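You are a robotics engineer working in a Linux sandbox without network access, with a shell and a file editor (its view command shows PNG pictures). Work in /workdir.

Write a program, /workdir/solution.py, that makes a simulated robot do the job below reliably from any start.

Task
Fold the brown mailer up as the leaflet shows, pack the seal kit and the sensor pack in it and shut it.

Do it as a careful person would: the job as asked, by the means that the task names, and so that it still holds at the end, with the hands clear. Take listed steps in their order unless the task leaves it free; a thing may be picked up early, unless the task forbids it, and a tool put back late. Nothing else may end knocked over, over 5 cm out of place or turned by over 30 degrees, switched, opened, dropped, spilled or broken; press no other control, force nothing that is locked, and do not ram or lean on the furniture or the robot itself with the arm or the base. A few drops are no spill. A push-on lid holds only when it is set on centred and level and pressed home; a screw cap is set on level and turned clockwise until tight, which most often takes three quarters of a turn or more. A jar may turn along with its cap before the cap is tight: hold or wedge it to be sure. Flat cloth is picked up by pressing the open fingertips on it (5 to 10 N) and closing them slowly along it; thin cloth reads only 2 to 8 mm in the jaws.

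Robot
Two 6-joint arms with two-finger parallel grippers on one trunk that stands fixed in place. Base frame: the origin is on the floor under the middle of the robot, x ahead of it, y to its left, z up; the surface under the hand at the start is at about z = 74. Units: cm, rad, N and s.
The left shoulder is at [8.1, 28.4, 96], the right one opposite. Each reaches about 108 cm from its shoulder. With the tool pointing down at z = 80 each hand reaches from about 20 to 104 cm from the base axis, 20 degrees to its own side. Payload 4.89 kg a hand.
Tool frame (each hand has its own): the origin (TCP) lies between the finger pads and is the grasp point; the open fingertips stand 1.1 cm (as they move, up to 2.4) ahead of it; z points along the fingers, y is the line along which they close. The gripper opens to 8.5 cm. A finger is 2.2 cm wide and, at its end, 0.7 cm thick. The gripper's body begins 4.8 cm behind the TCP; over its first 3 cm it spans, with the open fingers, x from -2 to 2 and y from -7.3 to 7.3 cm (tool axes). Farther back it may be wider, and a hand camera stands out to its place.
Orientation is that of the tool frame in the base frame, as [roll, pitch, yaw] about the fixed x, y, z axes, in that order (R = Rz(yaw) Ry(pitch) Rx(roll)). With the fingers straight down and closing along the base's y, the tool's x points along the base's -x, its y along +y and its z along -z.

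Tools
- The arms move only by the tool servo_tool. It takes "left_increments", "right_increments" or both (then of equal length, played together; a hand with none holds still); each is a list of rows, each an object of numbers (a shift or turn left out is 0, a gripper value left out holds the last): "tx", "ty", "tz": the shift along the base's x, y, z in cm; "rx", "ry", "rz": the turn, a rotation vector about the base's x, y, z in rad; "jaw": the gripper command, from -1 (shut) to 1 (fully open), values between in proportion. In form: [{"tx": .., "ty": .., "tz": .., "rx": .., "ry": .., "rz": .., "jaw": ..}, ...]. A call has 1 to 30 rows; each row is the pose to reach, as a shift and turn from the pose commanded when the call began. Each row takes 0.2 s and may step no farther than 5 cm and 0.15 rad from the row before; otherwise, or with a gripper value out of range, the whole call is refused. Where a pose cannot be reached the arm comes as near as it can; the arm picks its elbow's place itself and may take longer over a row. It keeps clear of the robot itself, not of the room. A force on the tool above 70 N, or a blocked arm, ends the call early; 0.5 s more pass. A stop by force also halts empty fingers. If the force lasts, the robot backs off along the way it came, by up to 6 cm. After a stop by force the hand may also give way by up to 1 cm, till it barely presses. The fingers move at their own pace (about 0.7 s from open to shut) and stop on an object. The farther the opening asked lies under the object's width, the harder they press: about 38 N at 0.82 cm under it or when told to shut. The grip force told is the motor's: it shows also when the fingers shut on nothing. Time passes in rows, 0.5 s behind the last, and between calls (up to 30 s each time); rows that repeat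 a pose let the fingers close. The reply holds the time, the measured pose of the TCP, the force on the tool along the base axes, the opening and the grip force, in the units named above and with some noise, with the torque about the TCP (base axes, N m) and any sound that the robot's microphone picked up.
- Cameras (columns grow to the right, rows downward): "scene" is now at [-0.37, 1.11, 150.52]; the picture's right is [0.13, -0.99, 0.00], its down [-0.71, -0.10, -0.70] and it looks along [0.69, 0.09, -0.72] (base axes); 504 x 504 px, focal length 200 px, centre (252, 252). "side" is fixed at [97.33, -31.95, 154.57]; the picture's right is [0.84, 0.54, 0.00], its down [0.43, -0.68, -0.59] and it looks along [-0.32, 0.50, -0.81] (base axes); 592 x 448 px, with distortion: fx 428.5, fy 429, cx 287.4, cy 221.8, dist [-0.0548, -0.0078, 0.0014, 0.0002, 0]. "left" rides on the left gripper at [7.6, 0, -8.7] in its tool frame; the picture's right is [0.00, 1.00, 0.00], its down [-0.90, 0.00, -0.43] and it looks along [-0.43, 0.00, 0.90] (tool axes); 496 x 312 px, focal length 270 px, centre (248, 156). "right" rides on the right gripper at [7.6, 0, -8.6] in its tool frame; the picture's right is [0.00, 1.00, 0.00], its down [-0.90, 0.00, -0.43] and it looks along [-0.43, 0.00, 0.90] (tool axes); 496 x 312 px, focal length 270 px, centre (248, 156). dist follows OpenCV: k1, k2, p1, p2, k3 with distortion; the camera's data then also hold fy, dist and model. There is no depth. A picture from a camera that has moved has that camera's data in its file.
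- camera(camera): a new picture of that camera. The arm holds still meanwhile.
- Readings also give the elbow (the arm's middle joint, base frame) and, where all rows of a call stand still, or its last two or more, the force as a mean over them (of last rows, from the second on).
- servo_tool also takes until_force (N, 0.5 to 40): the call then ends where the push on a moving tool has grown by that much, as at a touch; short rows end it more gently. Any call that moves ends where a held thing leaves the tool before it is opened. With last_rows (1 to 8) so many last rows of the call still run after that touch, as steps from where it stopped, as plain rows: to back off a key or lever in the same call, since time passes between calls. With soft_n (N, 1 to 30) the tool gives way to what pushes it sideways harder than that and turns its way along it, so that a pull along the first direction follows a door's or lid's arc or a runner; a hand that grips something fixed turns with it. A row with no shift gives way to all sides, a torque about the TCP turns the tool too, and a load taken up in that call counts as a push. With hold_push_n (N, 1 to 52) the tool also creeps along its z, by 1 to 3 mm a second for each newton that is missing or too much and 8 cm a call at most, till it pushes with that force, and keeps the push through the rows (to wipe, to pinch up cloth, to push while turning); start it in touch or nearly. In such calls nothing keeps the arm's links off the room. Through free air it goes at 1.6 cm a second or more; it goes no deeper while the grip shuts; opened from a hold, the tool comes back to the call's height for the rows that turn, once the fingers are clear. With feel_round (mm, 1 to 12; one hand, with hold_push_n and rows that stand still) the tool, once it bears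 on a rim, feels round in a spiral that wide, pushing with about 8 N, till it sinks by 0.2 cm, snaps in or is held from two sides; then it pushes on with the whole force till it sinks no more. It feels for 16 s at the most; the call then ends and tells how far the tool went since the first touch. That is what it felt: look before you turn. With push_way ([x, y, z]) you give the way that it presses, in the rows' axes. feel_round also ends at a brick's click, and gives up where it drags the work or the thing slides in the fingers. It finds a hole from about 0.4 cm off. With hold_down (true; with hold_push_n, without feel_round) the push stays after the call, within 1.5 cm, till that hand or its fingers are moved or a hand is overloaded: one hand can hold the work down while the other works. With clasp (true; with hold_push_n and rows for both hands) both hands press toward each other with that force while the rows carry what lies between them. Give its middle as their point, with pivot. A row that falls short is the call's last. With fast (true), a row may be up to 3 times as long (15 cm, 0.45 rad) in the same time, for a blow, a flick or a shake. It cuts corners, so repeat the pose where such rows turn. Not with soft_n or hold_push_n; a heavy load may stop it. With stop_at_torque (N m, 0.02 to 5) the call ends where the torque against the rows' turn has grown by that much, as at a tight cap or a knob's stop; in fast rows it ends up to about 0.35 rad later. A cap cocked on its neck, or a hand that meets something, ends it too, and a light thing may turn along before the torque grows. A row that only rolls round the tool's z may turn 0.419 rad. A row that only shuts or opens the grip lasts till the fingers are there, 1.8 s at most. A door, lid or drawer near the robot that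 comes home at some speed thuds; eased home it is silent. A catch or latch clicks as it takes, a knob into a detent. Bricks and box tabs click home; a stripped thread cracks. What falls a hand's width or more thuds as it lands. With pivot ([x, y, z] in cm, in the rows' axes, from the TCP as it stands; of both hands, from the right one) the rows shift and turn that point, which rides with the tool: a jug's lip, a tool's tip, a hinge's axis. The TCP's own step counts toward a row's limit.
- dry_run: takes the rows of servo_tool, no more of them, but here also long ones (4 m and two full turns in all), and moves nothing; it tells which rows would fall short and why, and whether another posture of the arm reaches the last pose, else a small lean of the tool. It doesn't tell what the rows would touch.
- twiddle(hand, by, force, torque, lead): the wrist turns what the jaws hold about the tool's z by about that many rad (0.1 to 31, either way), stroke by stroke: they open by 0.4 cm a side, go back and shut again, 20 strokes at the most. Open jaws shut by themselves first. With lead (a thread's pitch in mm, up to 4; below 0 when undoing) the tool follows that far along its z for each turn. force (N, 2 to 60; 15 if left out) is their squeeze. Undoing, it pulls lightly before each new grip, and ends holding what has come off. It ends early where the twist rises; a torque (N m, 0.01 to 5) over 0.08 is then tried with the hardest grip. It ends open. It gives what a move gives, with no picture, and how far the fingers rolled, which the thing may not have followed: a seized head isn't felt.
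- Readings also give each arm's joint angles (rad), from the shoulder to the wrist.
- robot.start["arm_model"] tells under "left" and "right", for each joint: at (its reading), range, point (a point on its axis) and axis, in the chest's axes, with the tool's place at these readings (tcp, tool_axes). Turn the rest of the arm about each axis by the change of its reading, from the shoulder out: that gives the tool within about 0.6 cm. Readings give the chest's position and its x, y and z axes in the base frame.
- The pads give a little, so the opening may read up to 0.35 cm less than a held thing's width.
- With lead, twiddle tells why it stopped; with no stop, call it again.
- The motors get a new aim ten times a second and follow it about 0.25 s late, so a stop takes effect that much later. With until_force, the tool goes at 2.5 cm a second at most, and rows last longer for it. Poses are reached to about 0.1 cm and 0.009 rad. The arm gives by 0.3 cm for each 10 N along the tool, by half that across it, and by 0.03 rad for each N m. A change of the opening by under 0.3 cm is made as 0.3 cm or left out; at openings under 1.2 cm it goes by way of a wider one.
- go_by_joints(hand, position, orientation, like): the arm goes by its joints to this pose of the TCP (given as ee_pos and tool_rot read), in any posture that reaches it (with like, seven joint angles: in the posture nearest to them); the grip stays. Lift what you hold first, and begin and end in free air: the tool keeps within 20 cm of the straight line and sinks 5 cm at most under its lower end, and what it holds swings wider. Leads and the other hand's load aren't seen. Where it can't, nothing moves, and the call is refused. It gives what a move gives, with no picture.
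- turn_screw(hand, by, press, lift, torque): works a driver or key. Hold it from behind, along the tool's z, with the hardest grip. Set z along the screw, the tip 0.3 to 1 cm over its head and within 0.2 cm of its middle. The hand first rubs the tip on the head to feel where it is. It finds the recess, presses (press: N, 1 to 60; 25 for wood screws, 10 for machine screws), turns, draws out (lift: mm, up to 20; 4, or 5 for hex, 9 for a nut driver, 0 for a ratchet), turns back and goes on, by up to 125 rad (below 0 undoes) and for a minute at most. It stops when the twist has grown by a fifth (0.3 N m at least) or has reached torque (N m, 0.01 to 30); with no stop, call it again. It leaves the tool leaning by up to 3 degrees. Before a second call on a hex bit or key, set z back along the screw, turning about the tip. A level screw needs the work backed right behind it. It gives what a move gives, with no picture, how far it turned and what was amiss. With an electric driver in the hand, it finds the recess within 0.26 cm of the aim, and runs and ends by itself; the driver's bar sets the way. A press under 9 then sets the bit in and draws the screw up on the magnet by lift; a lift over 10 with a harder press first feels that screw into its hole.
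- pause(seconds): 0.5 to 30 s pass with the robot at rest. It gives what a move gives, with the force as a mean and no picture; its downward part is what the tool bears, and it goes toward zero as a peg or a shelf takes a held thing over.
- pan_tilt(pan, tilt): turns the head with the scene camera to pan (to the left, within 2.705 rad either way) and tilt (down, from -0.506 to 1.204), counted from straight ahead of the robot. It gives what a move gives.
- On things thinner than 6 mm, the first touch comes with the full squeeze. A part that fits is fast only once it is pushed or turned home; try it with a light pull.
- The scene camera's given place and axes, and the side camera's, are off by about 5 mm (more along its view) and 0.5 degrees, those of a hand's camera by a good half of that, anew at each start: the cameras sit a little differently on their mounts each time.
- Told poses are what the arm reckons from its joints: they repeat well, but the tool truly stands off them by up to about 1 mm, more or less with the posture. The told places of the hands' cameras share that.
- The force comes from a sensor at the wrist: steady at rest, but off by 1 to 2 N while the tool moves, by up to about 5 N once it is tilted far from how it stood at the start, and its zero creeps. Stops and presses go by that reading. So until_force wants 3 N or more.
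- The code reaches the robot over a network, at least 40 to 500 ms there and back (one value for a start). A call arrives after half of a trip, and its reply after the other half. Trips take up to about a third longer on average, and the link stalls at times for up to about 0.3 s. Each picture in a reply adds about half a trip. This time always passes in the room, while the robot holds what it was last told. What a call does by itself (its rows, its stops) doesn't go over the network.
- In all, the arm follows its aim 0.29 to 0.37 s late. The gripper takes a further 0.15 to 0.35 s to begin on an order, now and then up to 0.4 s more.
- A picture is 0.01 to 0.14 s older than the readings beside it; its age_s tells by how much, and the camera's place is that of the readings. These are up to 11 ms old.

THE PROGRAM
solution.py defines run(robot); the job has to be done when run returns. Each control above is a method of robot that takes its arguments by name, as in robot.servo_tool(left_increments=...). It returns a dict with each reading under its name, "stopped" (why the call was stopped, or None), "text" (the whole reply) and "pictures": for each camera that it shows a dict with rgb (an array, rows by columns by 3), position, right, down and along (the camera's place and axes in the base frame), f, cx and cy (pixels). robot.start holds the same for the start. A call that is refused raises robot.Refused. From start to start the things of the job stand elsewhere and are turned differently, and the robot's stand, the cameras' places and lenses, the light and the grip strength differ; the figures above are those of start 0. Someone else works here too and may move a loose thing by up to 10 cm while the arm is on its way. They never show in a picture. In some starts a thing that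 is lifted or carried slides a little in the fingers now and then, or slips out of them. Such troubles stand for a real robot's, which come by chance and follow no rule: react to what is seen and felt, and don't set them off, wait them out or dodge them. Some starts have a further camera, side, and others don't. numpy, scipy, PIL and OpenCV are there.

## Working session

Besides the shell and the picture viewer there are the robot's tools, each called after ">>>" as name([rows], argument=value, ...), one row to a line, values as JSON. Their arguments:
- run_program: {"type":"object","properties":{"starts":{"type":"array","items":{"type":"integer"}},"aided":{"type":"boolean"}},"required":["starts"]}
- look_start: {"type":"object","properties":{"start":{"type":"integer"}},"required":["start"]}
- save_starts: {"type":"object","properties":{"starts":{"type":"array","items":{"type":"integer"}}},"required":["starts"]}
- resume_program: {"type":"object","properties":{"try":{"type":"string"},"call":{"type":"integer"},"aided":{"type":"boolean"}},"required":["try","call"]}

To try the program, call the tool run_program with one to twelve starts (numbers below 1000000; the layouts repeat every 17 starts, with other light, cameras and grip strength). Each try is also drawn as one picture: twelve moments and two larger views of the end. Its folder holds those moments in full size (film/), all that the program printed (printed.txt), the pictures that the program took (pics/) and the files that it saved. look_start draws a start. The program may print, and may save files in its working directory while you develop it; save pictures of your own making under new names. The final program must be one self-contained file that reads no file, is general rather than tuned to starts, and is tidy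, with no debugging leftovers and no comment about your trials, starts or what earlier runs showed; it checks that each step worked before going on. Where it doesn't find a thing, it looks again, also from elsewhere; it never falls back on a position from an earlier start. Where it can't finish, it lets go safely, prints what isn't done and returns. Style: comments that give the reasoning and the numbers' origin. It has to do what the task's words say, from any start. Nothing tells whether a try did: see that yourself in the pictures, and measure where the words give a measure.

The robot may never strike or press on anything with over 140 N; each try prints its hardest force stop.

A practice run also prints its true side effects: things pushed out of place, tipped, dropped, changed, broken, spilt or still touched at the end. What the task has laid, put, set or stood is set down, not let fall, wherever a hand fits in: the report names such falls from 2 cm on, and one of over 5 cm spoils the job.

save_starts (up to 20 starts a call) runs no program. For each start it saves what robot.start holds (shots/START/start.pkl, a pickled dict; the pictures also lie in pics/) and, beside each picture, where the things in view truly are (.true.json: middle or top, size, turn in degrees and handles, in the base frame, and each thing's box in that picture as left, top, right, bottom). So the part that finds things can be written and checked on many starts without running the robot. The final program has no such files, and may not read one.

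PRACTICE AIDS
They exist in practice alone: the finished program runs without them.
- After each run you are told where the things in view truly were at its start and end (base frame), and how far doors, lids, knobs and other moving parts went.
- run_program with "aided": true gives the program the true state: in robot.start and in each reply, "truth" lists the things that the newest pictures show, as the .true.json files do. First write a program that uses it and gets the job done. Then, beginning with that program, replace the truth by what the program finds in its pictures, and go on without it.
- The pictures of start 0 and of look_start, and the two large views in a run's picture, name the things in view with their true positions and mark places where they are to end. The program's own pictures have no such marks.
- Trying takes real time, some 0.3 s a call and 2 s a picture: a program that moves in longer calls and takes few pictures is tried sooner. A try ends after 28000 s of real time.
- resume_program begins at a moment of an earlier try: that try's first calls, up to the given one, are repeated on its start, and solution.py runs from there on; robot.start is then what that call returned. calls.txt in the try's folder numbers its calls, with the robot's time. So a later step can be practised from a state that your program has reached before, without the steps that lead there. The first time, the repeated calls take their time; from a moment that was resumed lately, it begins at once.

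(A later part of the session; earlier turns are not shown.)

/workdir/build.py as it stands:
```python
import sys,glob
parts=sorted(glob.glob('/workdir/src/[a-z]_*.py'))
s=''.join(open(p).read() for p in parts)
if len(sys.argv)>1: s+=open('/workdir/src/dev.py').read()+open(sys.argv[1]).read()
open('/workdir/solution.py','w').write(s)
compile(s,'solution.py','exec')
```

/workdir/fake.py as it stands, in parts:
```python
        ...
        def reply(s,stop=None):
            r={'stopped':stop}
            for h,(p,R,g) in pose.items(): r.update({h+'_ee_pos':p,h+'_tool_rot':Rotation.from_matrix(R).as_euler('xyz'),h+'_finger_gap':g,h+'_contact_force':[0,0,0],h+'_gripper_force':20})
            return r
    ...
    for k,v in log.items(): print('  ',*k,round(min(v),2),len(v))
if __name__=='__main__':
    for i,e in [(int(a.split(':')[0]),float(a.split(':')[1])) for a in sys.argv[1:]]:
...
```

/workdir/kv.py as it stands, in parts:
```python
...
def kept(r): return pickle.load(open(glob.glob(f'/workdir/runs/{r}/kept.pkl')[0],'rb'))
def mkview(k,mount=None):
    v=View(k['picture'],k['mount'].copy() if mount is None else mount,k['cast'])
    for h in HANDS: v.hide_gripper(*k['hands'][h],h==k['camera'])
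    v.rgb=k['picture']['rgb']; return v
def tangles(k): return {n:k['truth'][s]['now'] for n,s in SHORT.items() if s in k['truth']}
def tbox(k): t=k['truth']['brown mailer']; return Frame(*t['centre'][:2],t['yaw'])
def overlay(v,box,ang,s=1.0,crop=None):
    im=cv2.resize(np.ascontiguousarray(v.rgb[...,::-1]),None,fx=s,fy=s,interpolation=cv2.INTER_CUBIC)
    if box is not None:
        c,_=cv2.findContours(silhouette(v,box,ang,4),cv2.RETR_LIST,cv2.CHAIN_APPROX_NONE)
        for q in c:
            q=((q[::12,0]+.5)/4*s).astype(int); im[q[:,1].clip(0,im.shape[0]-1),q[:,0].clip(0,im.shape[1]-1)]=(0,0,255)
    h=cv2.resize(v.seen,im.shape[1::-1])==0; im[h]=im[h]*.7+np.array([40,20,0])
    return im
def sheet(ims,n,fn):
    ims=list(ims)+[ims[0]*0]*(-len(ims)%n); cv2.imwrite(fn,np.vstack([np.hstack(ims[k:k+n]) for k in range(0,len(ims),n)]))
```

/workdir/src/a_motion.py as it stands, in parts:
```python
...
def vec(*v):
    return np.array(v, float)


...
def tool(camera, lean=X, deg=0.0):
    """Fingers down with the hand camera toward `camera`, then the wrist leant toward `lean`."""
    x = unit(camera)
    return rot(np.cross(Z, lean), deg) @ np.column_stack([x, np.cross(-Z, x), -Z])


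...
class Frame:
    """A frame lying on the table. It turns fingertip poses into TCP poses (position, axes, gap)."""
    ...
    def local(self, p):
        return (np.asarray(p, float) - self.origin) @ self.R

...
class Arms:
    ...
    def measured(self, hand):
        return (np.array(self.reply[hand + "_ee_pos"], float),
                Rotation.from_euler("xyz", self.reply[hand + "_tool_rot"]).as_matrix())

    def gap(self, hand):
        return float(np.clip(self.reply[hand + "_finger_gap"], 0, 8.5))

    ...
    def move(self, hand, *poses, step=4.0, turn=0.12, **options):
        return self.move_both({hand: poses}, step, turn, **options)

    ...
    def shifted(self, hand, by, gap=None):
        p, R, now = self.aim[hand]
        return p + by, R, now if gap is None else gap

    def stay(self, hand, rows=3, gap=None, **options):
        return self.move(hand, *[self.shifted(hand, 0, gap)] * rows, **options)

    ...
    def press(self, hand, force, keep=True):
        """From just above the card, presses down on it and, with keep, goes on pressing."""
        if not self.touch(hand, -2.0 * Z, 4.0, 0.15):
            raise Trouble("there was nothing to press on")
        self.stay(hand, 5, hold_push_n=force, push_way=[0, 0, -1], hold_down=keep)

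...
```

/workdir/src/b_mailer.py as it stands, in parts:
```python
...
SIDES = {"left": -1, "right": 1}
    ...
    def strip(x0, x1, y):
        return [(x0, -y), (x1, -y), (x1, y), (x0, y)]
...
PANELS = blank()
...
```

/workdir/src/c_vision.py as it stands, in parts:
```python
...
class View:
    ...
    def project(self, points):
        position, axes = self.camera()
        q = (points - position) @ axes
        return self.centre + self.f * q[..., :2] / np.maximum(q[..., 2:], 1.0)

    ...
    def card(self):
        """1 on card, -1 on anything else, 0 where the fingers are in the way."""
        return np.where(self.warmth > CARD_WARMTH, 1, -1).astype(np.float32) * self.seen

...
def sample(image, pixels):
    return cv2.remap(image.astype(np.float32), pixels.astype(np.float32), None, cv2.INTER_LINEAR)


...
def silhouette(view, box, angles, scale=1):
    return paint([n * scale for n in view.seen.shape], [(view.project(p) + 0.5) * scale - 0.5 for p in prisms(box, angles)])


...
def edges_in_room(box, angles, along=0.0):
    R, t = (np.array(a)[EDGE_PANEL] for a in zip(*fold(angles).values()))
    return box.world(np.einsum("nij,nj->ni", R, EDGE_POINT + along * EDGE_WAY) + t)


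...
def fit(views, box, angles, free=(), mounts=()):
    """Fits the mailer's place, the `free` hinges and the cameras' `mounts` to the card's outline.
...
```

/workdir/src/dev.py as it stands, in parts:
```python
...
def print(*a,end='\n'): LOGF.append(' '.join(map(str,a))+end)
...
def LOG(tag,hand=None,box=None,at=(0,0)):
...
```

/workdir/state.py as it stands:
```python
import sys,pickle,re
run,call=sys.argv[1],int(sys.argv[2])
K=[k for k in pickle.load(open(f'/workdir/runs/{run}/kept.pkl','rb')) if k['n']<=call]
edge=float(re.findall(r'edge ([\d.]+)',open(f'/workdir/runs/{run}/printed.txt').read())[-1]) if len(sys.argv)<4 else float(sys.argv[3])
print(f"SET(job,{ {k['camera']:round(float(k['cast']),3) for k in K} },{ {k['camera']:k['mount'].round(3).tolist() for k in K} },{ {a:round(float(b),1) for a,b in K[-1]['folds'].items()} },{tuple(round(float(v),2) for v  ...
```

```bash
cd /workdir && python3 - <<'E'
from kv import *
K=kept('030_start7')
for k in K[-2:]: print(k['n'],k['truth']['sensor pack'],k['hands']['right'][0],k['hands']['right'][2])
K2=kept('030_start9')
k2=[k for k in K2 if k['camera']=='right' and abs(k['hands']['right'][2]-4.35)<.2][-1]
sheet([overlay(mkview(k),None,None,1.3) for k in K[-2:]+[k2]],3,'my/a.png')
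E
tail -8 runs/030_start7/calls.txt | cut -c1-250; grep -h "shut [0-9]\|close 2.0\|close 1\|heard" runs/030_start[459]/log.txt | sed 's/F8.*\([lr]O[0-9]*?* [lr]W[0-9]*?* [lr]I[0-9]*\).*/\1/' | cut -c1-120; grep -h "in hand" runs/030_start*/log.txt | cut -c1-60
```

```text
300 {'centre': [79.6, -41.0, 74.8], 'yaw': 0.0, 'now': None, 'pivot': None, 'tilt': 0} [ 79.18 -40.97  85.59] 8.5
306 {'centre': [62.8, -5.1, 81.0], 'yaw': -5.0, 'now': None, 'pivot': None, 'tilt': 0} [61.09 -4.95 83.85] 4.4
299 804.7 s servo_tool
300 804.8 s camera
301 806.6 s servo_tool
302 808.2 s servo_tool
303 810.9 s servo_tool
304 814.2 s servo_tool
305 817.2 s servo_tool
306 817.3 s camera
238 close 1.96 9.3 l[-8.1  -0.48  2.27] F[7.3 1.1 0.2] M[-0.1  0. ] 0 lO89 lW89 lI74
239 close 1.60 13.4 l[-8.27 -0.48  2.35] F[7.4 0.  0. ] M[-0.1  0. ] 0 lO89 lW78 lI90
240 shut 0.92 22.7 l[-8.56 -0.47  2.41] F[-1.3 -1.2  3.5] M[-0.1  0. ] 0 lO90 lW70 lI110
244 heard click, click
286 close 2.07 15.7 r[ 8.21 -0.53  2.27] F[-2.1 -0.7  0.9] M[0.2 0.1] 0 rO89 rW95 rI66
287 close 1.68 17.1 r[ 8.4  -0.52  2.36] F[-1.8 -2.8  2.6] M[0.2 0.1] 0 rO89 rW80 rI87
288 shut 0.92 17.7 r[ 8.64 -0.49  2.37] F[ 3.6 -2.1  3.7] M[0.2 0.1] 0 rO90 rW74 rI107
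292 heard click, click
226 close 2.00 15.8 l[-8.14 -0.47  2.2 ] F[ 5.2  0.9 -0.5] M[-0.1  0.2] 1 lO89 lW90 lI73
227 ht; 228 heard click, click
228 close 1.27 0.0 l[-8.47 -0.48  2.31] F[-0.4  0.8 -0.4] M[-0.1  0.2] 1 lO90 lW80 lI99
229 shut 0.96 40.0 l[-8.58 -0.51  2.27] F[-4.9 -0.7  1.4] M[-0.   0.2] 1 lO90 lW81 lI99
276 close 2.04 16.0 r[ 7.97 -0.51  2.28] F[-6.2 -0.5  0.9] M[-0.   0.3] 0 rO89 rW92 rI70
277 close 1.64 15.8 r[ 8.17 -0.52  2.39] F[-5.4 -0.7  0.8] M[-0.   0.3] 0 rO89 rW79 rI90
278 shut 0.92 23.1 r[ 8.47 -0.49  2.45] F[ 1.6 -2.7  7.4] M[-0.   0.3] 0 rO90 rW70 rI110
282 heard click, click
241 close 2.04 25.2 l[-8.08 -0.52  2.17] F[-1.  -2.1  1.9] M[-0.1 -0.1] -0 lO89 lW91 lI72
242 close 1.96 10.5 l[-8.13 -0.49  2.22] F[5.6 3.2 1.7] M[-0.1 -0.1] -0 lO89 lW88 lI75
243 ht; 244 close 1.32 2.2 l[-8.41 -0.49  2.38] F[ 1.  -1.7  2.7] M[-0.1 -0.1] -0 lO89 lW72 lI102
245 shut 0.92 19.5 l[-8.56 -0.49  2.35] F[-2.2  0.3  5.4] M[-0.1 -0.1] -0 lO90 lW70 lI110
249 heard click, click
291 close 2.04 15.7 r[ 8.18 -0.49  2.21] F[-4.  -0.9 -1.6] M[ 0.2 -0.1] 0 rO89 rW92 rI70
292 close 1.56 11.9 r[ 8.42 -0.49  2.33] F[-1.7 -2.4  1.2] M[ 0.2 -0.1] 0 rO89 rW76 rI94
293 shut 0.92 21.6 r[ 8.62 -0.5   2.41] F[ 4.  -0.4  3.8] M[ 0.2 -0.1] 0 rO90 rW70 rI110
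297 heard click, click
312 in hand [ 0.08 -0.11  1.15] True True M[61.8, -2.5, 74.1
335 in hand [ 0.1  -0.03  1.15] True True M[61.8, -2.5, 74.1
302 in hand [ 0.03 -0.07  1.15] True True M[68.6, -2.7, 74.1
335 in hand [ 0.02 -0.02  1.15] True True M[68.6, -2.7, 74.1
283 in hand [-0.05 -0.11  1.15] True True M[61.0, -2.7, 74.1
306 in hand [-0.25 -0.11  1.15] False True M[61.6, -1.6, 74.
317 in hand [0.11 0.03 1.15] True True M[66.6, -2.7, 74.1] -
340 in hand [ 0.06 -0.05  1.15] True True M[66.6, -2.7, 74.1
```

View /workdir/my/a.png

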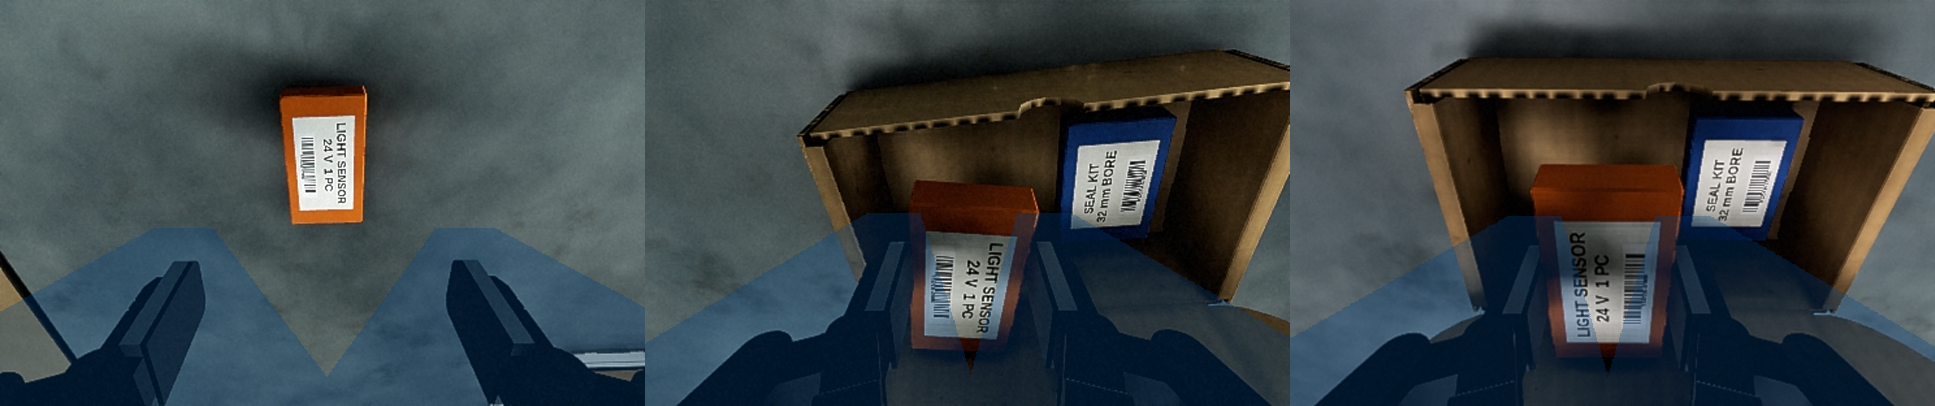

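```bash
cd /workdir && cat > jumps.py <<'E'
import sys,re,glob,numpy as np
for f in sorted(sum((glob.glob(f'runs/{a}*/log.txt') for a in sys.argv[1:]),[])):
    for l in open(f):
        if 'JUMP' in l:
            v=[np.array([float(x) for x in re.findall(r'-?[\d.]+',m)]) for m in re.findall(r'\[([-\d., ]+)\]',l)]
            if len(v)==4 and min(np.linalg.norm(v[1]-v[2]),np.linalg.norm(v[1]-v[3]))>(9 if 'mailer' in l else 4): print(f[5:-8],l.strip()[:160])
E
python3 jumps.py 030; for s in 4 5 6 7 8 9; do echo "-- $s"; grep "SEEN" runs/030_start$s/log.txt | sed 's/.*err //; s/l[WI]90\/[0-9]*//g; s/r[WI]90\/[0-9]*//g; s/  */ /g' | tr '\n' ';'; echo; done
```

```text
030_start4 319 JUMP seal kit [62.2, -0.5, 75.1] 0.0 -> [62.4, 1.6, 75.1] -5.0 [array([62., -3., 77.]), array([ 56., -36., 105.])]
030_start5 309 JUMP seal kit [69.0, -1.0, 75.1] 180.0 -> [69.4, 1.2, 75.1] 173.0 [array([69., -3., 77.]), array([ 65., -36., 105.])]
030_start7 290 JUMP seal kit [61.5, -0.9, 75.1] -180.0 -> [61.5, 1.3, 75.1] 178.0 [array([61., -3., 77.]), array([ 55., -36., 105.])]
030_start9 324 JUMP seal kit [67.0, -0.8, 75.1] -180.0 -> [67.0, 1.4, 75.1] 180.0 [array([67., -3., 77.]), array([ 61., -36., 105.])]
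-- 4
[-0.1 -0.31] 0.0 q0.97 ;[-0.3 0.29] 0.1 q0.99 ;[-0.24 0.39] 0.3 q0.99 ;[-0.15 0.36] -0.2 q0.98 ;[0.02 0.03] -0.2 q0.96 ;[-0.01 0.01] 0.1 q0.96 ;[-0.07 0.24] 0.4 q0.97 ;[-0.04 0.03] -0.4 q0.85 F79/86;[-0.13 -0.14] 0.4 q0.96 F89/80;[-0.09 0.03] 0.5 q0.95 ;[ 0.04 -0.05] 0.0 q0.94 ;[ 0.08 -0.03] -0.1 q0.96 ;[0.01 0.02] -0.0 q0.92 ;[-0.03 0.06] 0.3 q0.96 ;[-0.24 0.05] -0.0 q0.96 ;[-0.28 0.04] 0.5 q0.98 ;[-0.14 0.04] 0.4 q0.95 ;[-0.12 0.03] 0.5 q0.95 ;[-0.06 0. ] 0.4 q0.97 ;[-0.16 0.05] -0.8 q1.00 ;[-0.23 0.07] -0.3 q1.00 ;[-0.09 0.05] 0.1 q1.00 Lid88/92;
-- 5
[-0.51 -0.21] -0.0 q0.97 ;[-0.11 -0.54] -0.0 q0.98 ;[-0.05 -0.61] -0.0 q0.98 ;[-0.08 -0.04] -0.1 q0.96 ;[-0.12 -0.09] -0.1 q0.98 ;[-0.17 0.03] -0.1 q0.99 ;[ 0.06 -0.17] -0.7 q0.95 F78/85;[ 0.07 -0.36] 0.6 q0.93 F89/80;[ 0.03 -0.09] 0.2 q0.95 F77/80;[ 0.11 -0.06] -0.3 q0.98 F89/85;[ 0.13 -0.19] -0.4 q0.97 F89/85;[-0.01 -0.09] -0.7 q0.97 ;[ 0.02 -0.08] -0.1 q0.98 rbe91/88;[ 0.02 -0.18] -0.1 q0.95 ;[-0.03 -0.16] 0.4 q0.98 ;[ 0.03 -0.12] -0.3 q0.97 ;[-0.05 -0.09] -0.4 q0.99 ;[-0.06 -0.07] 0.1 q0.99 ;[-0.06 -0.12] -1.2 q0.98 ;[-0.09 -0.15] -0.6 q0.99 ;[-0.05 -0.17] -0.4 q1.00 Lid88/92;
-- 6
[-0.5 0.33] -0.1 q0.97 ;[-0.17 0.65] 0.0 q0.98 ;[-0.03 0.63] -0.0 q0.99 ;[-0.02 -0.04] 0.0 q0.94 ;[-0.07 0.07] 0.5 q0.96 ;[-0.05 0.06] 0.2 q0.98 ;[ 0.05 -0.06] 0.2 q0.89 F79/86;[-0.13 -0.12] 0.5 q0.94 F89/80;[ 0.07 -0.11] 0.2 q0.93 ;[0.07 0.04] 0.4 q0.95 ;[ 0.08 -0.02] 0.4 q0.95 F89/86;[-0. 0.02] 0.0 q0.94 ;[-0.06 0. ] -0.0 q0.96 ;[-0.2 -0.07] 0.1 q0.97 ;[ 0.99 -0. ] -0.1 q0.52 rO89/58 ;[-0.14 -0.05] 0.1 q0.83 lO94/90 rO95/49 ;[-0.06 -0. ] 0.3 q0.77 rO91/49 ;
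-- 7
[ 0.08 -0.17] 0.0 q0.99 ;[-0.01 -0.12] 0.1 q0.98 ;[-0.1 -0.01] 0.3 q0.96 ;[-0.14 -0.04] 0.0 q0.98 ;[-0.13 0.11] 0.5 q0.98 ;[ 0.05 -0.08] -0.2 q0.91 F78/85;[-0.02 -0.15] 0.5 q0.99 F89/79;[ 0.05 -0.1 ] -0.3 q0.92 ;[ 0.07 -0.01] 0.0 q0.95 F89/85;[ 0.09 -0.09] 0.1 q0.95 F89/85;[ 0.01 -0.09] -0.0 q0.93 ;[ 0.03 -0.07] 0.0 q0.97 rbe92/89 ;[-0.08 -0.12] 0.3 q0.97 ;[-0.08 -0.04] 0.4 q0.98 ;[-0.09 -0.04] 0.6 q0.95 ;
-- 8
[ 0.07 -0.25] -0.2 q0.95 ;[-0.12 0.07] 0.2 q0.98 ;[-0.13 0.09] -0.1 q0.97 ;[-0.01 0.04] 0.2 q0.94 ;[-0.04 0.07] 0.5 q0.95 ;[-0.02 0.22] 0.4 q0.94 ;[ 0.08 -0.01] 0.5 q0.80 F79/86;[-0.17 -0.06] 0.6 q0.95 F89/80;[ 0.01 -0.05] 0.4 q0.92 ;[0.14 0. ] 0.1 q0.91 ;[0.23 0.05] 0.5 q0.90 F89/86;[ 0.14 -0.02] -0.0 q0.69 lO89/42 ;[ 0.02 -0.05] 0.0 q0.82 lO99/42 ;
-- 9
[-0.23 -0.1 ] 0.1 q0.98 ;[0.02 0.15] -0.2 q0.97 ;[0.08 0.25] -0.0 q0.98 ;[0.15 0.22] 0.1 q0.98 ;[0.06 0.02] 0.2 q0.95 ;[0.02 0.09] 0.1 q0.97 ;[0.01 0.17] 0.2 q0.98 ;[-0. 0.11] -0.2 q0.88 F79/86;[-0.12 0.08] 0.2 q0.96 F89/80;[-0.06 0.04] -0.4 q0.93 F87/80;[-0.02 0.13] 0.1 q0.95 F89/86;[0.06 0.05] 0.5 q0.94 F89/86;[-0.01 0.13] -0.1 q0.93 ;[-0.07 0.1 ] -0.1 q0.97 ;[-0.22 0.17] 0.1 q0.97 ;[-0.23 0.16] 0.2 q0.99 ;[-0.11 0.09] 0.6 q0.95 ;[-0.09 0.11] 0.7 q0.95 ;[0.01 0.11] 0.2 q0.99 ;[-0.2 0.15] -0.5 q0.99 ;[-0.27 0.12] -0.5 q1.00 ;[-0.07 0.14] -0.1 q1.00 Lid88/92;
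```

```bash
cd /workdir && python3 state.py 030_start6 257 60.8 2>&1 | tail -1; python3 state.py 030_start8 216 55.9| tail -1; grep -h "SEEN t708\|SEEN t595" runs/030_start[68]/log.txt
cat > t.py <<'E'
def close_side(arms,hand,box):
    s=SIDES[hand]
    def pose(x, z, gap, lean):
        R = tool(-Y, s * X, lean)
        return box.pose(vec(s * x, -0.5, z), R, gap, (0, -np.sign(R[0, 1]) * s * gap / 2))
    arms.move(hand, pose(5.2, 3.2, 4.0, 0), step=0.3)
    LOG("down", hand, box)
    for g, z, lean in ((3.4, 2.2, 0), (2.9, 1.75, 0), (2.5, 1.6, 0), (2.1, 1.75, 2), (1.7, 1.9, 4), (1.3, 2.05, 4)):
        arms.move(hand, *[pose(9.1 - g, z, g, lean)] * 3, step=0.2)
        LOG(f"close {g} {arms.gap(hand):.2f} {arms.reply[hand + '_gripper_force']}", hand, box)
    for lean, z in ((0, 2.0), (6, 2.2), (0, 2.0)) + ((6, 2.2), (0, 2.0)) * 3:
        arms.move(hand, *[box.pose(vec(s * 8.48, -0.5, z), tool(-Y, s * X, lean), 0.0)] * 5)
        LOG(f"shut {lean} {arms.gap(hand):.2f} {arms.reply[hand + '_gripper_force']}", hand, box)
        if lean == 0 and arms.gap(hand) < 1.1: break
    arms.stay(hand, 5, gap=3.0)
    LOG("open", hand, box)
    arms.move(hand, arms.shifted(hand, 6 * Z), step=1.0)
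    LOG("up", hand, box)
    arms.move(hand, *[box.pose(vec(s * 8.44, -0.5, 7.0), tool(-Y))] * 4)
    arms.press(hand, 15, keep=False)
    LOG("rim", hand, box)
    arms.move(hand, arms.shifted(hand, 3 * Z), step=1.0)
    LOG("up", hand, box)
def trial(job):
    arms=job.arms
    if arms.measured('left')[0][1]>arms.measured('right')[0][1] and arms.gap('right')>2: hand,box='right',Frame(69.1,-2.7,-89.6)
    else: hand,box='left',Frame(66.5,-2.8,-89.1)
    arms.aim[hand]=(*arms.measured(hand),5.0)
    close_side(arms,hand,box)
E
python3 build.py t.py
cat > lg.sh <<'E'
#!/bin/bash
# lg.sh RUN side-letter: the log with only that side's angles
f=$(ls -d runs/$1* | tail -1)/log.txt
sed -E "s/ (F|B|Lid|T|[lr]G|[lr][fb]e|$2[OWI])-?[0-9]+\??//g" $f | cut -c1-150
E
chmod +x lg.sh
```

```text
SET(job,{'scene': 0.022, 'left': -0.069, 'right': -0.054},{'scene': [0.0, 0.0, 0.0, 0.0, 0.0, 0.0, 0.0], 'left': [-0.1, -0.012, 0.474, -0.529, 0.053, 0.088, 1.212], 'right': [-0.124, -0.499, -0.545, 0.053, 0.18, -0.112, 1.237]},{'front': 89.0, 'back': 89.0, 'right front ear': 90.0, 'right back ear': 90.0, 'left front ear': 90.0, 'left back ear': 90.0, 'left outer': 90.0, 'left rim': 90.0, 'left inner': 90.0, 'right outer': 50.0},(69.1, -2.84, -89.51),60.8)
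SET(job,{'scene': -0.043, 'left': -0.01, 'right': 0.094},{'scene': [0.0, 0.0, 0.0, 0.0, 0.0, 0.0, 0.0], 'left': [-0.096, -0.116, 0.464, -0.04, 0.026, -0.264, 1.3], 'right': [-0.105, 0.141, 0.147, 0.081, 0.246, -0.337, 1.371]},{'front': 89.0, 'back': 89.0, 'right front ear': 90.0, 'right back ear': 90.0, 'left front ear': 90.0, 'left back ear': 90.0, 'left outer': 50.0},(66.51, -2.74, -89.35),55.9)
252 SEEN t708 [69.1 -2.7] -89.6 err [-0.2  -0.07] 0.1 q0.97 lW90/86 lI90/93
211 SEEN t595 [66.5 -2.8] -89.1 err [0.23 0.05] 0.5 q0.90 F89/86
```

>>> resume_program(try="030_start6", call=257, aided=true)

```text
start 6: the program ran to its end; ended at 761 s after 16 calls; force stops 0; side effects: spares box is still touched; picture: runs/031_start6/film.png
truly, at the start (base frame, cm): brown mailer middle [76.7, -12.5, 74.1], turned -59.0 degrees; seal kit middle [76.0, 22.2, 74.8], turned -5.0 degrees; brown mailer inside top [77.1, -12.3, 74.3], turned -59.0 degrees; sensor pack middle [87.9, -48.4, 74.8], turned -30.0 degrees; brown mailer left inner wall middle [67.5, 2.6, 74.1], turned to 0.0 degrees (shut 90.0, open 0.0); brown mailer left wall top middle [69.1, 0.0, 74.1], turned to 0.0 degrees (shut 90.0, open 0.0); brown mailer left outer wall middle [70.7, -2.6, 74.1], turned to -0.0 degrees (shut 90.0, open 0.0); brown mailer left front ear middle [64.4, -7.4, 74.1], turned to -0.0 degrees (shut 90.0, open 0.0); brown mailer left back ear middle [77.8, 0.8, 74.1], turned to 0.0 degrees (shut 90.0, open 0.0); brown mailer right front ear middle [75.6, -25.8, 74.1], turned to -0.0 degrees (shut 90.0, open 0.0); brown mailer front wall middle [69.9, -16.6, 74.1], turned to 0.0 degrees (shut 90.0, open 0.0); brown mailer left lid wing middle [85.3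, 4.1, 74.1], turned to 0.0 degrees (shut 90.0, open 0.0); brown mailer right outer wall middle [82.8, -22.4, 74.1], turned to -0.0 degrees (shut 90.0, open 0.0); brown mailer right wall top middle [84.4, -25.0, 74.1], turned to 0.0 degrees (shut 90.0, open 0.0); brown mailer right inner wall middle [85.9, -27.6, 74.1], turned to 0.0 degrees (shut 90.0, open 0.0); brown mailer back wall middle [83.6, -8.3, 74.1], turned to -0.0 degrees (shut 90.0, open 0.0)
truly, at the end (base frame, cm): brown mailer middle [69.2, -2.9, 74.1], turned -90.0 degrees; seal kit middle [88.8, 41.0, 74.8], turned 0.0 degrees; brown mailer inside top [69.6, -2.9, 74.3], turned -90.0 degrees; sensor pack middle [87.9, -48.4, 74.8], turned -30.0 degrees; brown mailer left inner wall middle [69.2, 5.3, 77.0], turned to 93.2 degrees (shut 90.0, open 0.0); brown mailer right wall top middle [69.3, -11.4, 79.7], turned to 84.4 degrees (shut 90.0, open 0.0); brown mailer left outer wall middle [69.2, 6.0, 76.9], turned to 89.5 degrees (shut 90.0, open 0.0); brown mailer left front ear middle [66.2, 5.6, 76.8], turned to 89.4 degrees (shut 90.0, open 0.0); brown mailer left wall top middle [69.2, 5.6, 79.7], turned to 86.0 degrees (shut 90.0, open 0.0); brown mailer front wall middle [63.9, -2.9, 76.9], turned to 89.3 degrees (shut 90.0, open 0.0); brown mailer left back ear middle [72.2, 5.6, 76.8], turned to 89.4 degrees (shut 90.0, open 0.0); brown mailer right lid wing middle [74.7, -12.6, 84.8], turned to -0.4 degrees (shut 90.0, open 0.0); brown mailer back wall middle [74.5, -2.9, 76.9], turned to 89.3 degrees (shut 90.0, open 0.0); brown mailer right inner wall middle [69.3, -11.0, 77.0], turned to 94.8 degrees (shut 90.0, open 0.0); brown mailer right outer wall middle [69.3, -11.7, 76.9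], turned to 89.5 degrees (shut 90.0, open 0.0); brown mailer right front ear middle [66.3, -11.4, 76.8], turned to 89.4 degrees (shut 90.0, open 0.0)
truly, parts that move: brown mailer left inner wall turns from 90 (shut) to 0 (open) degrees: 0 at the start, 0 to 109.2 on the way, 93.2 at the end; brown mailer left wall top turns from 90 (shut) to 0 (open) degrees: 0 at the start, -0.6 to 98.7 on the way, 86 at the end; brown mailer left outer wall turns from 90 (shut) to 0 (open) degrees: -0 at the start, -0.6 to 90.5 on the way, 89.5 at the end; brown mailer left front ear turns from 90 (shut) to 0 (open) degrees: -0 at the start, -21.1 to 152.9 on the way, 89.4 at the end; brown mailer left back ear turns from 90 (shut) to 0 (open) degrees: 0 at the start, -13.2 to 150 on the way, 89.4 at the end; brown mailer right front ear turns from 90 (shut) to 0 (open) degrees: -0 at the start, -21.1 to 151.3 on the way, 89.4 at the end; brown mailer front wall turns from 90 (shut) to 0 (open) degrees: 0 at the start, 0 to 143.7 on the way, 89.3 at the end; brown mailer left lid wing turns from 90 (shut) to 0 (open) degrees: 0 at the start, 0 to 19.6 on the way, 7.6 at the end
16 up r[ 8.36 -0.55  8.1 ] F[-0.6 -1.2 -0.4] M[0.2 0.1] -0 F89 B89 lfe89 lbe89 lO90 lW86 lI93 rfe89 rbe90? rO90 rW84 rI95
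```

```bash
cd /workdir && ./lg.sh 031 l
```

```text
1 down r[ 7.15 -0.43  3.26] F[-0.1 -0.5  2.6] M[0.2 0.1] -0 rO90 rW100 rI27
2 ht; 3 close 3.4 3.52 1.6 r[ 7.43 -0.43  2.27] F[-0.2  1.2  1. ] M[0.2 0.1] -0 rO90 rW99 rI42
4 ht; 5 close 2.9 3.00 2.5 r[ 7.7  -0.48  1.91] F[ 2.  -3.6  3.5] M[0.2 0.1] -0 rO90 rW99 rI51
6 close 2.5 2.60 3.2 r[ 7.9  -0.46  1.81] F[ 2.3 -0.6  4.4] M[0.2 0.1] -0 rO90 rW99 rI57
7 close 2.1 2.31 6.2 r[ 8.08 -0.47  1.79] F[1.  1.3 1.4] M[0.2 0.1] -0 rO89 rW98 rI62
8 close 1.7 2.08 11.2 r[ 8.2  -0.49  1.84] F[-0.8  2.6 -0.9] M[0.2 0.1] -0 rO89 rW90 rI73
9 close 1.3 1.85 14.4 r[ 8.32 -0.47  1.87] F[-4.   2.8 -2.1] M[0.2 0.1] -0 rO89 rW83 rI84
10 shut 0 0.92 25.7 r[ 8.73 -0.48  2.03] F[5.4 0.3 0.4] M[0.2 0.1] -0 rO90 rW70 rI110
11 open r[ 8.72 -0.51  2.13] F[-0.6 -0.8 -0.6] M[0.2 0.1] -0 rO90 rW79 rI100
12 up r[ 8.48 -0.52  8.11] F[-0.1 -1.  -0.4] M[0.2 0.1] -0 rO90 rW79 rI100
14 heard click, click
15 rim r[ 8.38 -0.45  5.79] F[ 0.5 -2.8 14.8] M[0.2 0.1] -0 rO90 rW84 rI96
16 up r[ 8.36 -0.55  8.1 ] F[-0.6 -1.2 -0.4] M[0.2 0.1] -0 rO90 rW84 rI95
```

```bash
cd /workdir
grep "^27[0-2] " runs/030_start6/log.txt | cut -c1-260; sed -n 266,274p runs/030_start6/calls.txt; python3 - <<'E'
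import pickle,numpy as np
np.set_printoptions(suppress=True,precision=2,linewidth=200)
for s,(a,b) in ((6,(250,276)),):
  for j in pickle.load(open(f'/workdir/runs/030_start{s}/joints.pkl','rb')):
    if j[0] in(251,253,264,268,269,270,271,273): print(j[0],np.array(j[1]),np.array(j[2]),j[3],j[4])
E
grep -h "took\|flap held" runs/030*/log.txt | cut -c1-20 | tr '\n' ';'; ls runs/030_start6/film
```

```text
270 up r[ 8.46 -0.61  8.85] F[ 1.2 -2.4  0.8] M[0.2 0.1] -0 F88 B88 lG8? lfe89 lbe89 lO90 lW86 lI93 rfe89 rbe89? rO58 rW53 rI21
271 STOP stopped in row 5 (left hand): the force on the tool passed its limit at 81 N (the readings are from after the stop); the commanded
272 SEEN t756 [69.5 -4.5] -92.4 err [ 0.99 -0.  ] -0.1 q0.52 lW90/86 lI90/93 rO89/58 rW90/53 rI90/12
266 747.5 s servo_tool
267 749.2 s servo_tool
268 750.9 s servo_tool
269 752.8 s servo_tool
270 754.3 s servo_tool
271 755.9 s servo_tool
272 756.2 s camera
273 760.8 s servo_tool
274 761.0 s camera
251 [ 0.29  0.81  0.    1.54  2.45  1.22 -1.25] [-0.02  0.05  0.    1.74  1.96  1.22 -1.07] 0.0 8.52
253 [ 0.29  0.81  0.    1.54  2.45  1.22 -1.25] [-0.09  0.59  0.    1.75  2.3   1.22 -0.1 ] 0.0 5.53
264 [ 0.29  0.81  0.    1.54  2.46  1.22 -1.25] [0.26 0.72 0.   1.54 2.28 1.55 0.26] 0.0 1.96
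268 [ 0.29  0.81  0.    1.54  2.46  1.22 -1.25] [0.27 0.67 0.   1.5  2.15 1.59 0.26] 0.0 1.08
269 [ 0.29  0.81  0.    1.54  2.46  1.22 -1.25] [0.27 0.68 0.   1.51 2.17 1.58 0.26] 0.0 1.12
270 [ 0.29  0.81  0.    1.54  2.46  1.22 -1.25] [0.26 0.64 0.   1.49 2.12 1.57 0.26] 0.0 0.64
271 [ 0.28  0.78  0.    1.54  2.44  1.21 -1.26] [0.26 0.55 0.   1.41 1.96 1.56 0.26] 0.0 3.0
273 [ 0.28  0.78  0.    1.54  2.43  1.22 -1.26] [ 0.22 -0.07  0.    1.92  2.21  1.44 -0.36] 0.0 8.52
145 took 0.27 l[-2.9;378 flap held 0.32 r;135 took 0.29 l[-3.0;378 flap held 0.33 r;122 took 0.29 l[-3.0;116 took 0.27 l[-2.9;131 took 0.27 l[-3.0;148 took 0.28 l[-3.1;383 flap held 0.28 r;00_0s.png
01_24s.png
02_48s.png
03_88s.png
04_111s.png
05_144s.png
06_204s.png
07_259s.png
08_330s.png
09_507s.png
10_631s.png
11_769s.png
```

```bash
cd /workdir && cat > gauge.py <<'E'
from kv import *
import time,sys
sim.DIMS=lambda *a:None
W=float(sys.argv[1]); BASE=float(sys.argv[2])
def gauge(views, box, angles, name, lo, hi):
    def state(deg): return {**angles, name: deg}
    moving = np.abs(edges_in_room(box, state(0)) - edges_in_room(box, state(60))).max(axis=1) > 0.8
    def score(deg):
        points, ahead = (edges_in_room(box, state(deg), along)[moving] for along in (0, 0.1))
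        total = 0.0
        for view in views:
            pixels = view.project(points)
            way = view.project(ahead) - pixels
            normal = way[:, ::-1] * (1, -1) / np.maximum(np.linalg.norm(way, axis=1, keepdims=True), 1e-6)
            pair = pixels[:, None] + vec(-1.2, 1.2)[:, None] * normal[:, None]
            step = sum(np.abs(np.diff(sample(image, pair))[:, 0]) for image in (view.loglight, view.warmth))
            total += sample(view.seen, pair).min(axis=1) @ (np.tanh(step / 0.25) - BASE)
            total += W*np.sum(view.cardm * silhouette(view, box, state(deg)))
        return total/moving.sum()
    degs=np.arange(lo,hi+1,2.0)
    return degs,np.array([score(d) for d in degs])
RANGE={'front':(0,120),'back':(0,120),'ear':(-20,130),'outer':(0,95),'wing':(-20,130),'flap':(-10,110),'lid':(-20,100)}
def looks(run):
    K=kept(run); out=[]
    for i,k in enumerate(K):
        if k['camera']=='left' and i+1<len(K) and K[i+1]['camera']=='right' and K[i+1]['n']==k['n']+1 and k['box'] and abs(k['hands']['left'][1][2,2]+np.cos(np.radians(22)))<.02 and abs(k['hands']['right'][1][2,2]+np.cos(np.radians(22)))<.02: out.append((k,K[i+1]))
    return out
if __name__=='__main__':
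  res={}
  for run in sys.argv[3:]:
    for ks in looks(run):
        k=ks[-1]
        if not k['folds']: continue
        vs=[mkview(q) for q in ks]
        for v in vs: v.loglight=np.log(v.light+10); v.cardm=v.card()
        T=tangles(k); folds=dict(k['folds']); box=Frame(*k['box'])
        for it in range(2):
            for n in ('front','back'):
                if folds.get(n): d,sc=gauge(vs,box,folds,n,*RANGE[n]); folds[n]=d[sc.argmax()]
            box,folds,sh=fit(vs,box,folds,[n for n in folds if folds[n]])
        e=tbox(k).local(box.origin); res.setdefault(('share',0),[]).append((sh,0,0)); res.setdefault(('pose',0),[]).append((np.hypot(*e[:2]),0,0))
        for n in('front','back'):
            if folds.get(n) and n in T: res.setdefault(('fit '+n,round(T[n]/5)*5),[]).append((folds[n]-T[n],0,0))
        for n in PANELS:
            key=n.split()[-1]
            if key not in RANGE or n not in T: continue
            if key=='ear' and (k['folds'].get(n.split()[0]+' outer') or not k['folds'].get('back')): continue
            if key=='wing' and (k['folds'].get('lid') or not k['folds'].get('right inner')): continue
            if key in('lid','flap') and not k['folds'].get('right inner'): continue
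            if key=='outer' and not k['folds'].get('right back ear'): continue
            d,sc=gauge(vs,box,folds,n,*RANGE[key]); b=sc.argmax(); other=sc[np.abs(d-d[b])>14].max()
            res.setdefault((' '.join(n.split()[-2:]) if key=='ear' else key,round(T[n]/10)*10),[]).append((d[b]-T[n],sc[b]-other,k['n']))
  for k,v in sorted(res.items()):
    v=np.array(v); print(k,len(v),'err',v[:,0].min().round(2),np.median(v[:,0]).round(2),v[:,0].max().round(2),'margin',v[:,1].min().round(2),np.median(v[:,1]).round(2))
E
(time python3 gauge.py 0.1 0.3 030_start4 030_start5 030_start6 030_start7 > /tmp/g1.txt 2>&1 & python3 gauge.py 0.1 0.3 030_start8 030_start9 026_start1 026_start2 027_start2 > /tmp/g2.txt 2>&1; wait; paste /tmp/g1.txt /tmp/g2.txt | column -t -s$'\t')
```

```text
real	1m28.581s
user	1m27.755s
sys	0m0.216s
bash: column: command not found
```

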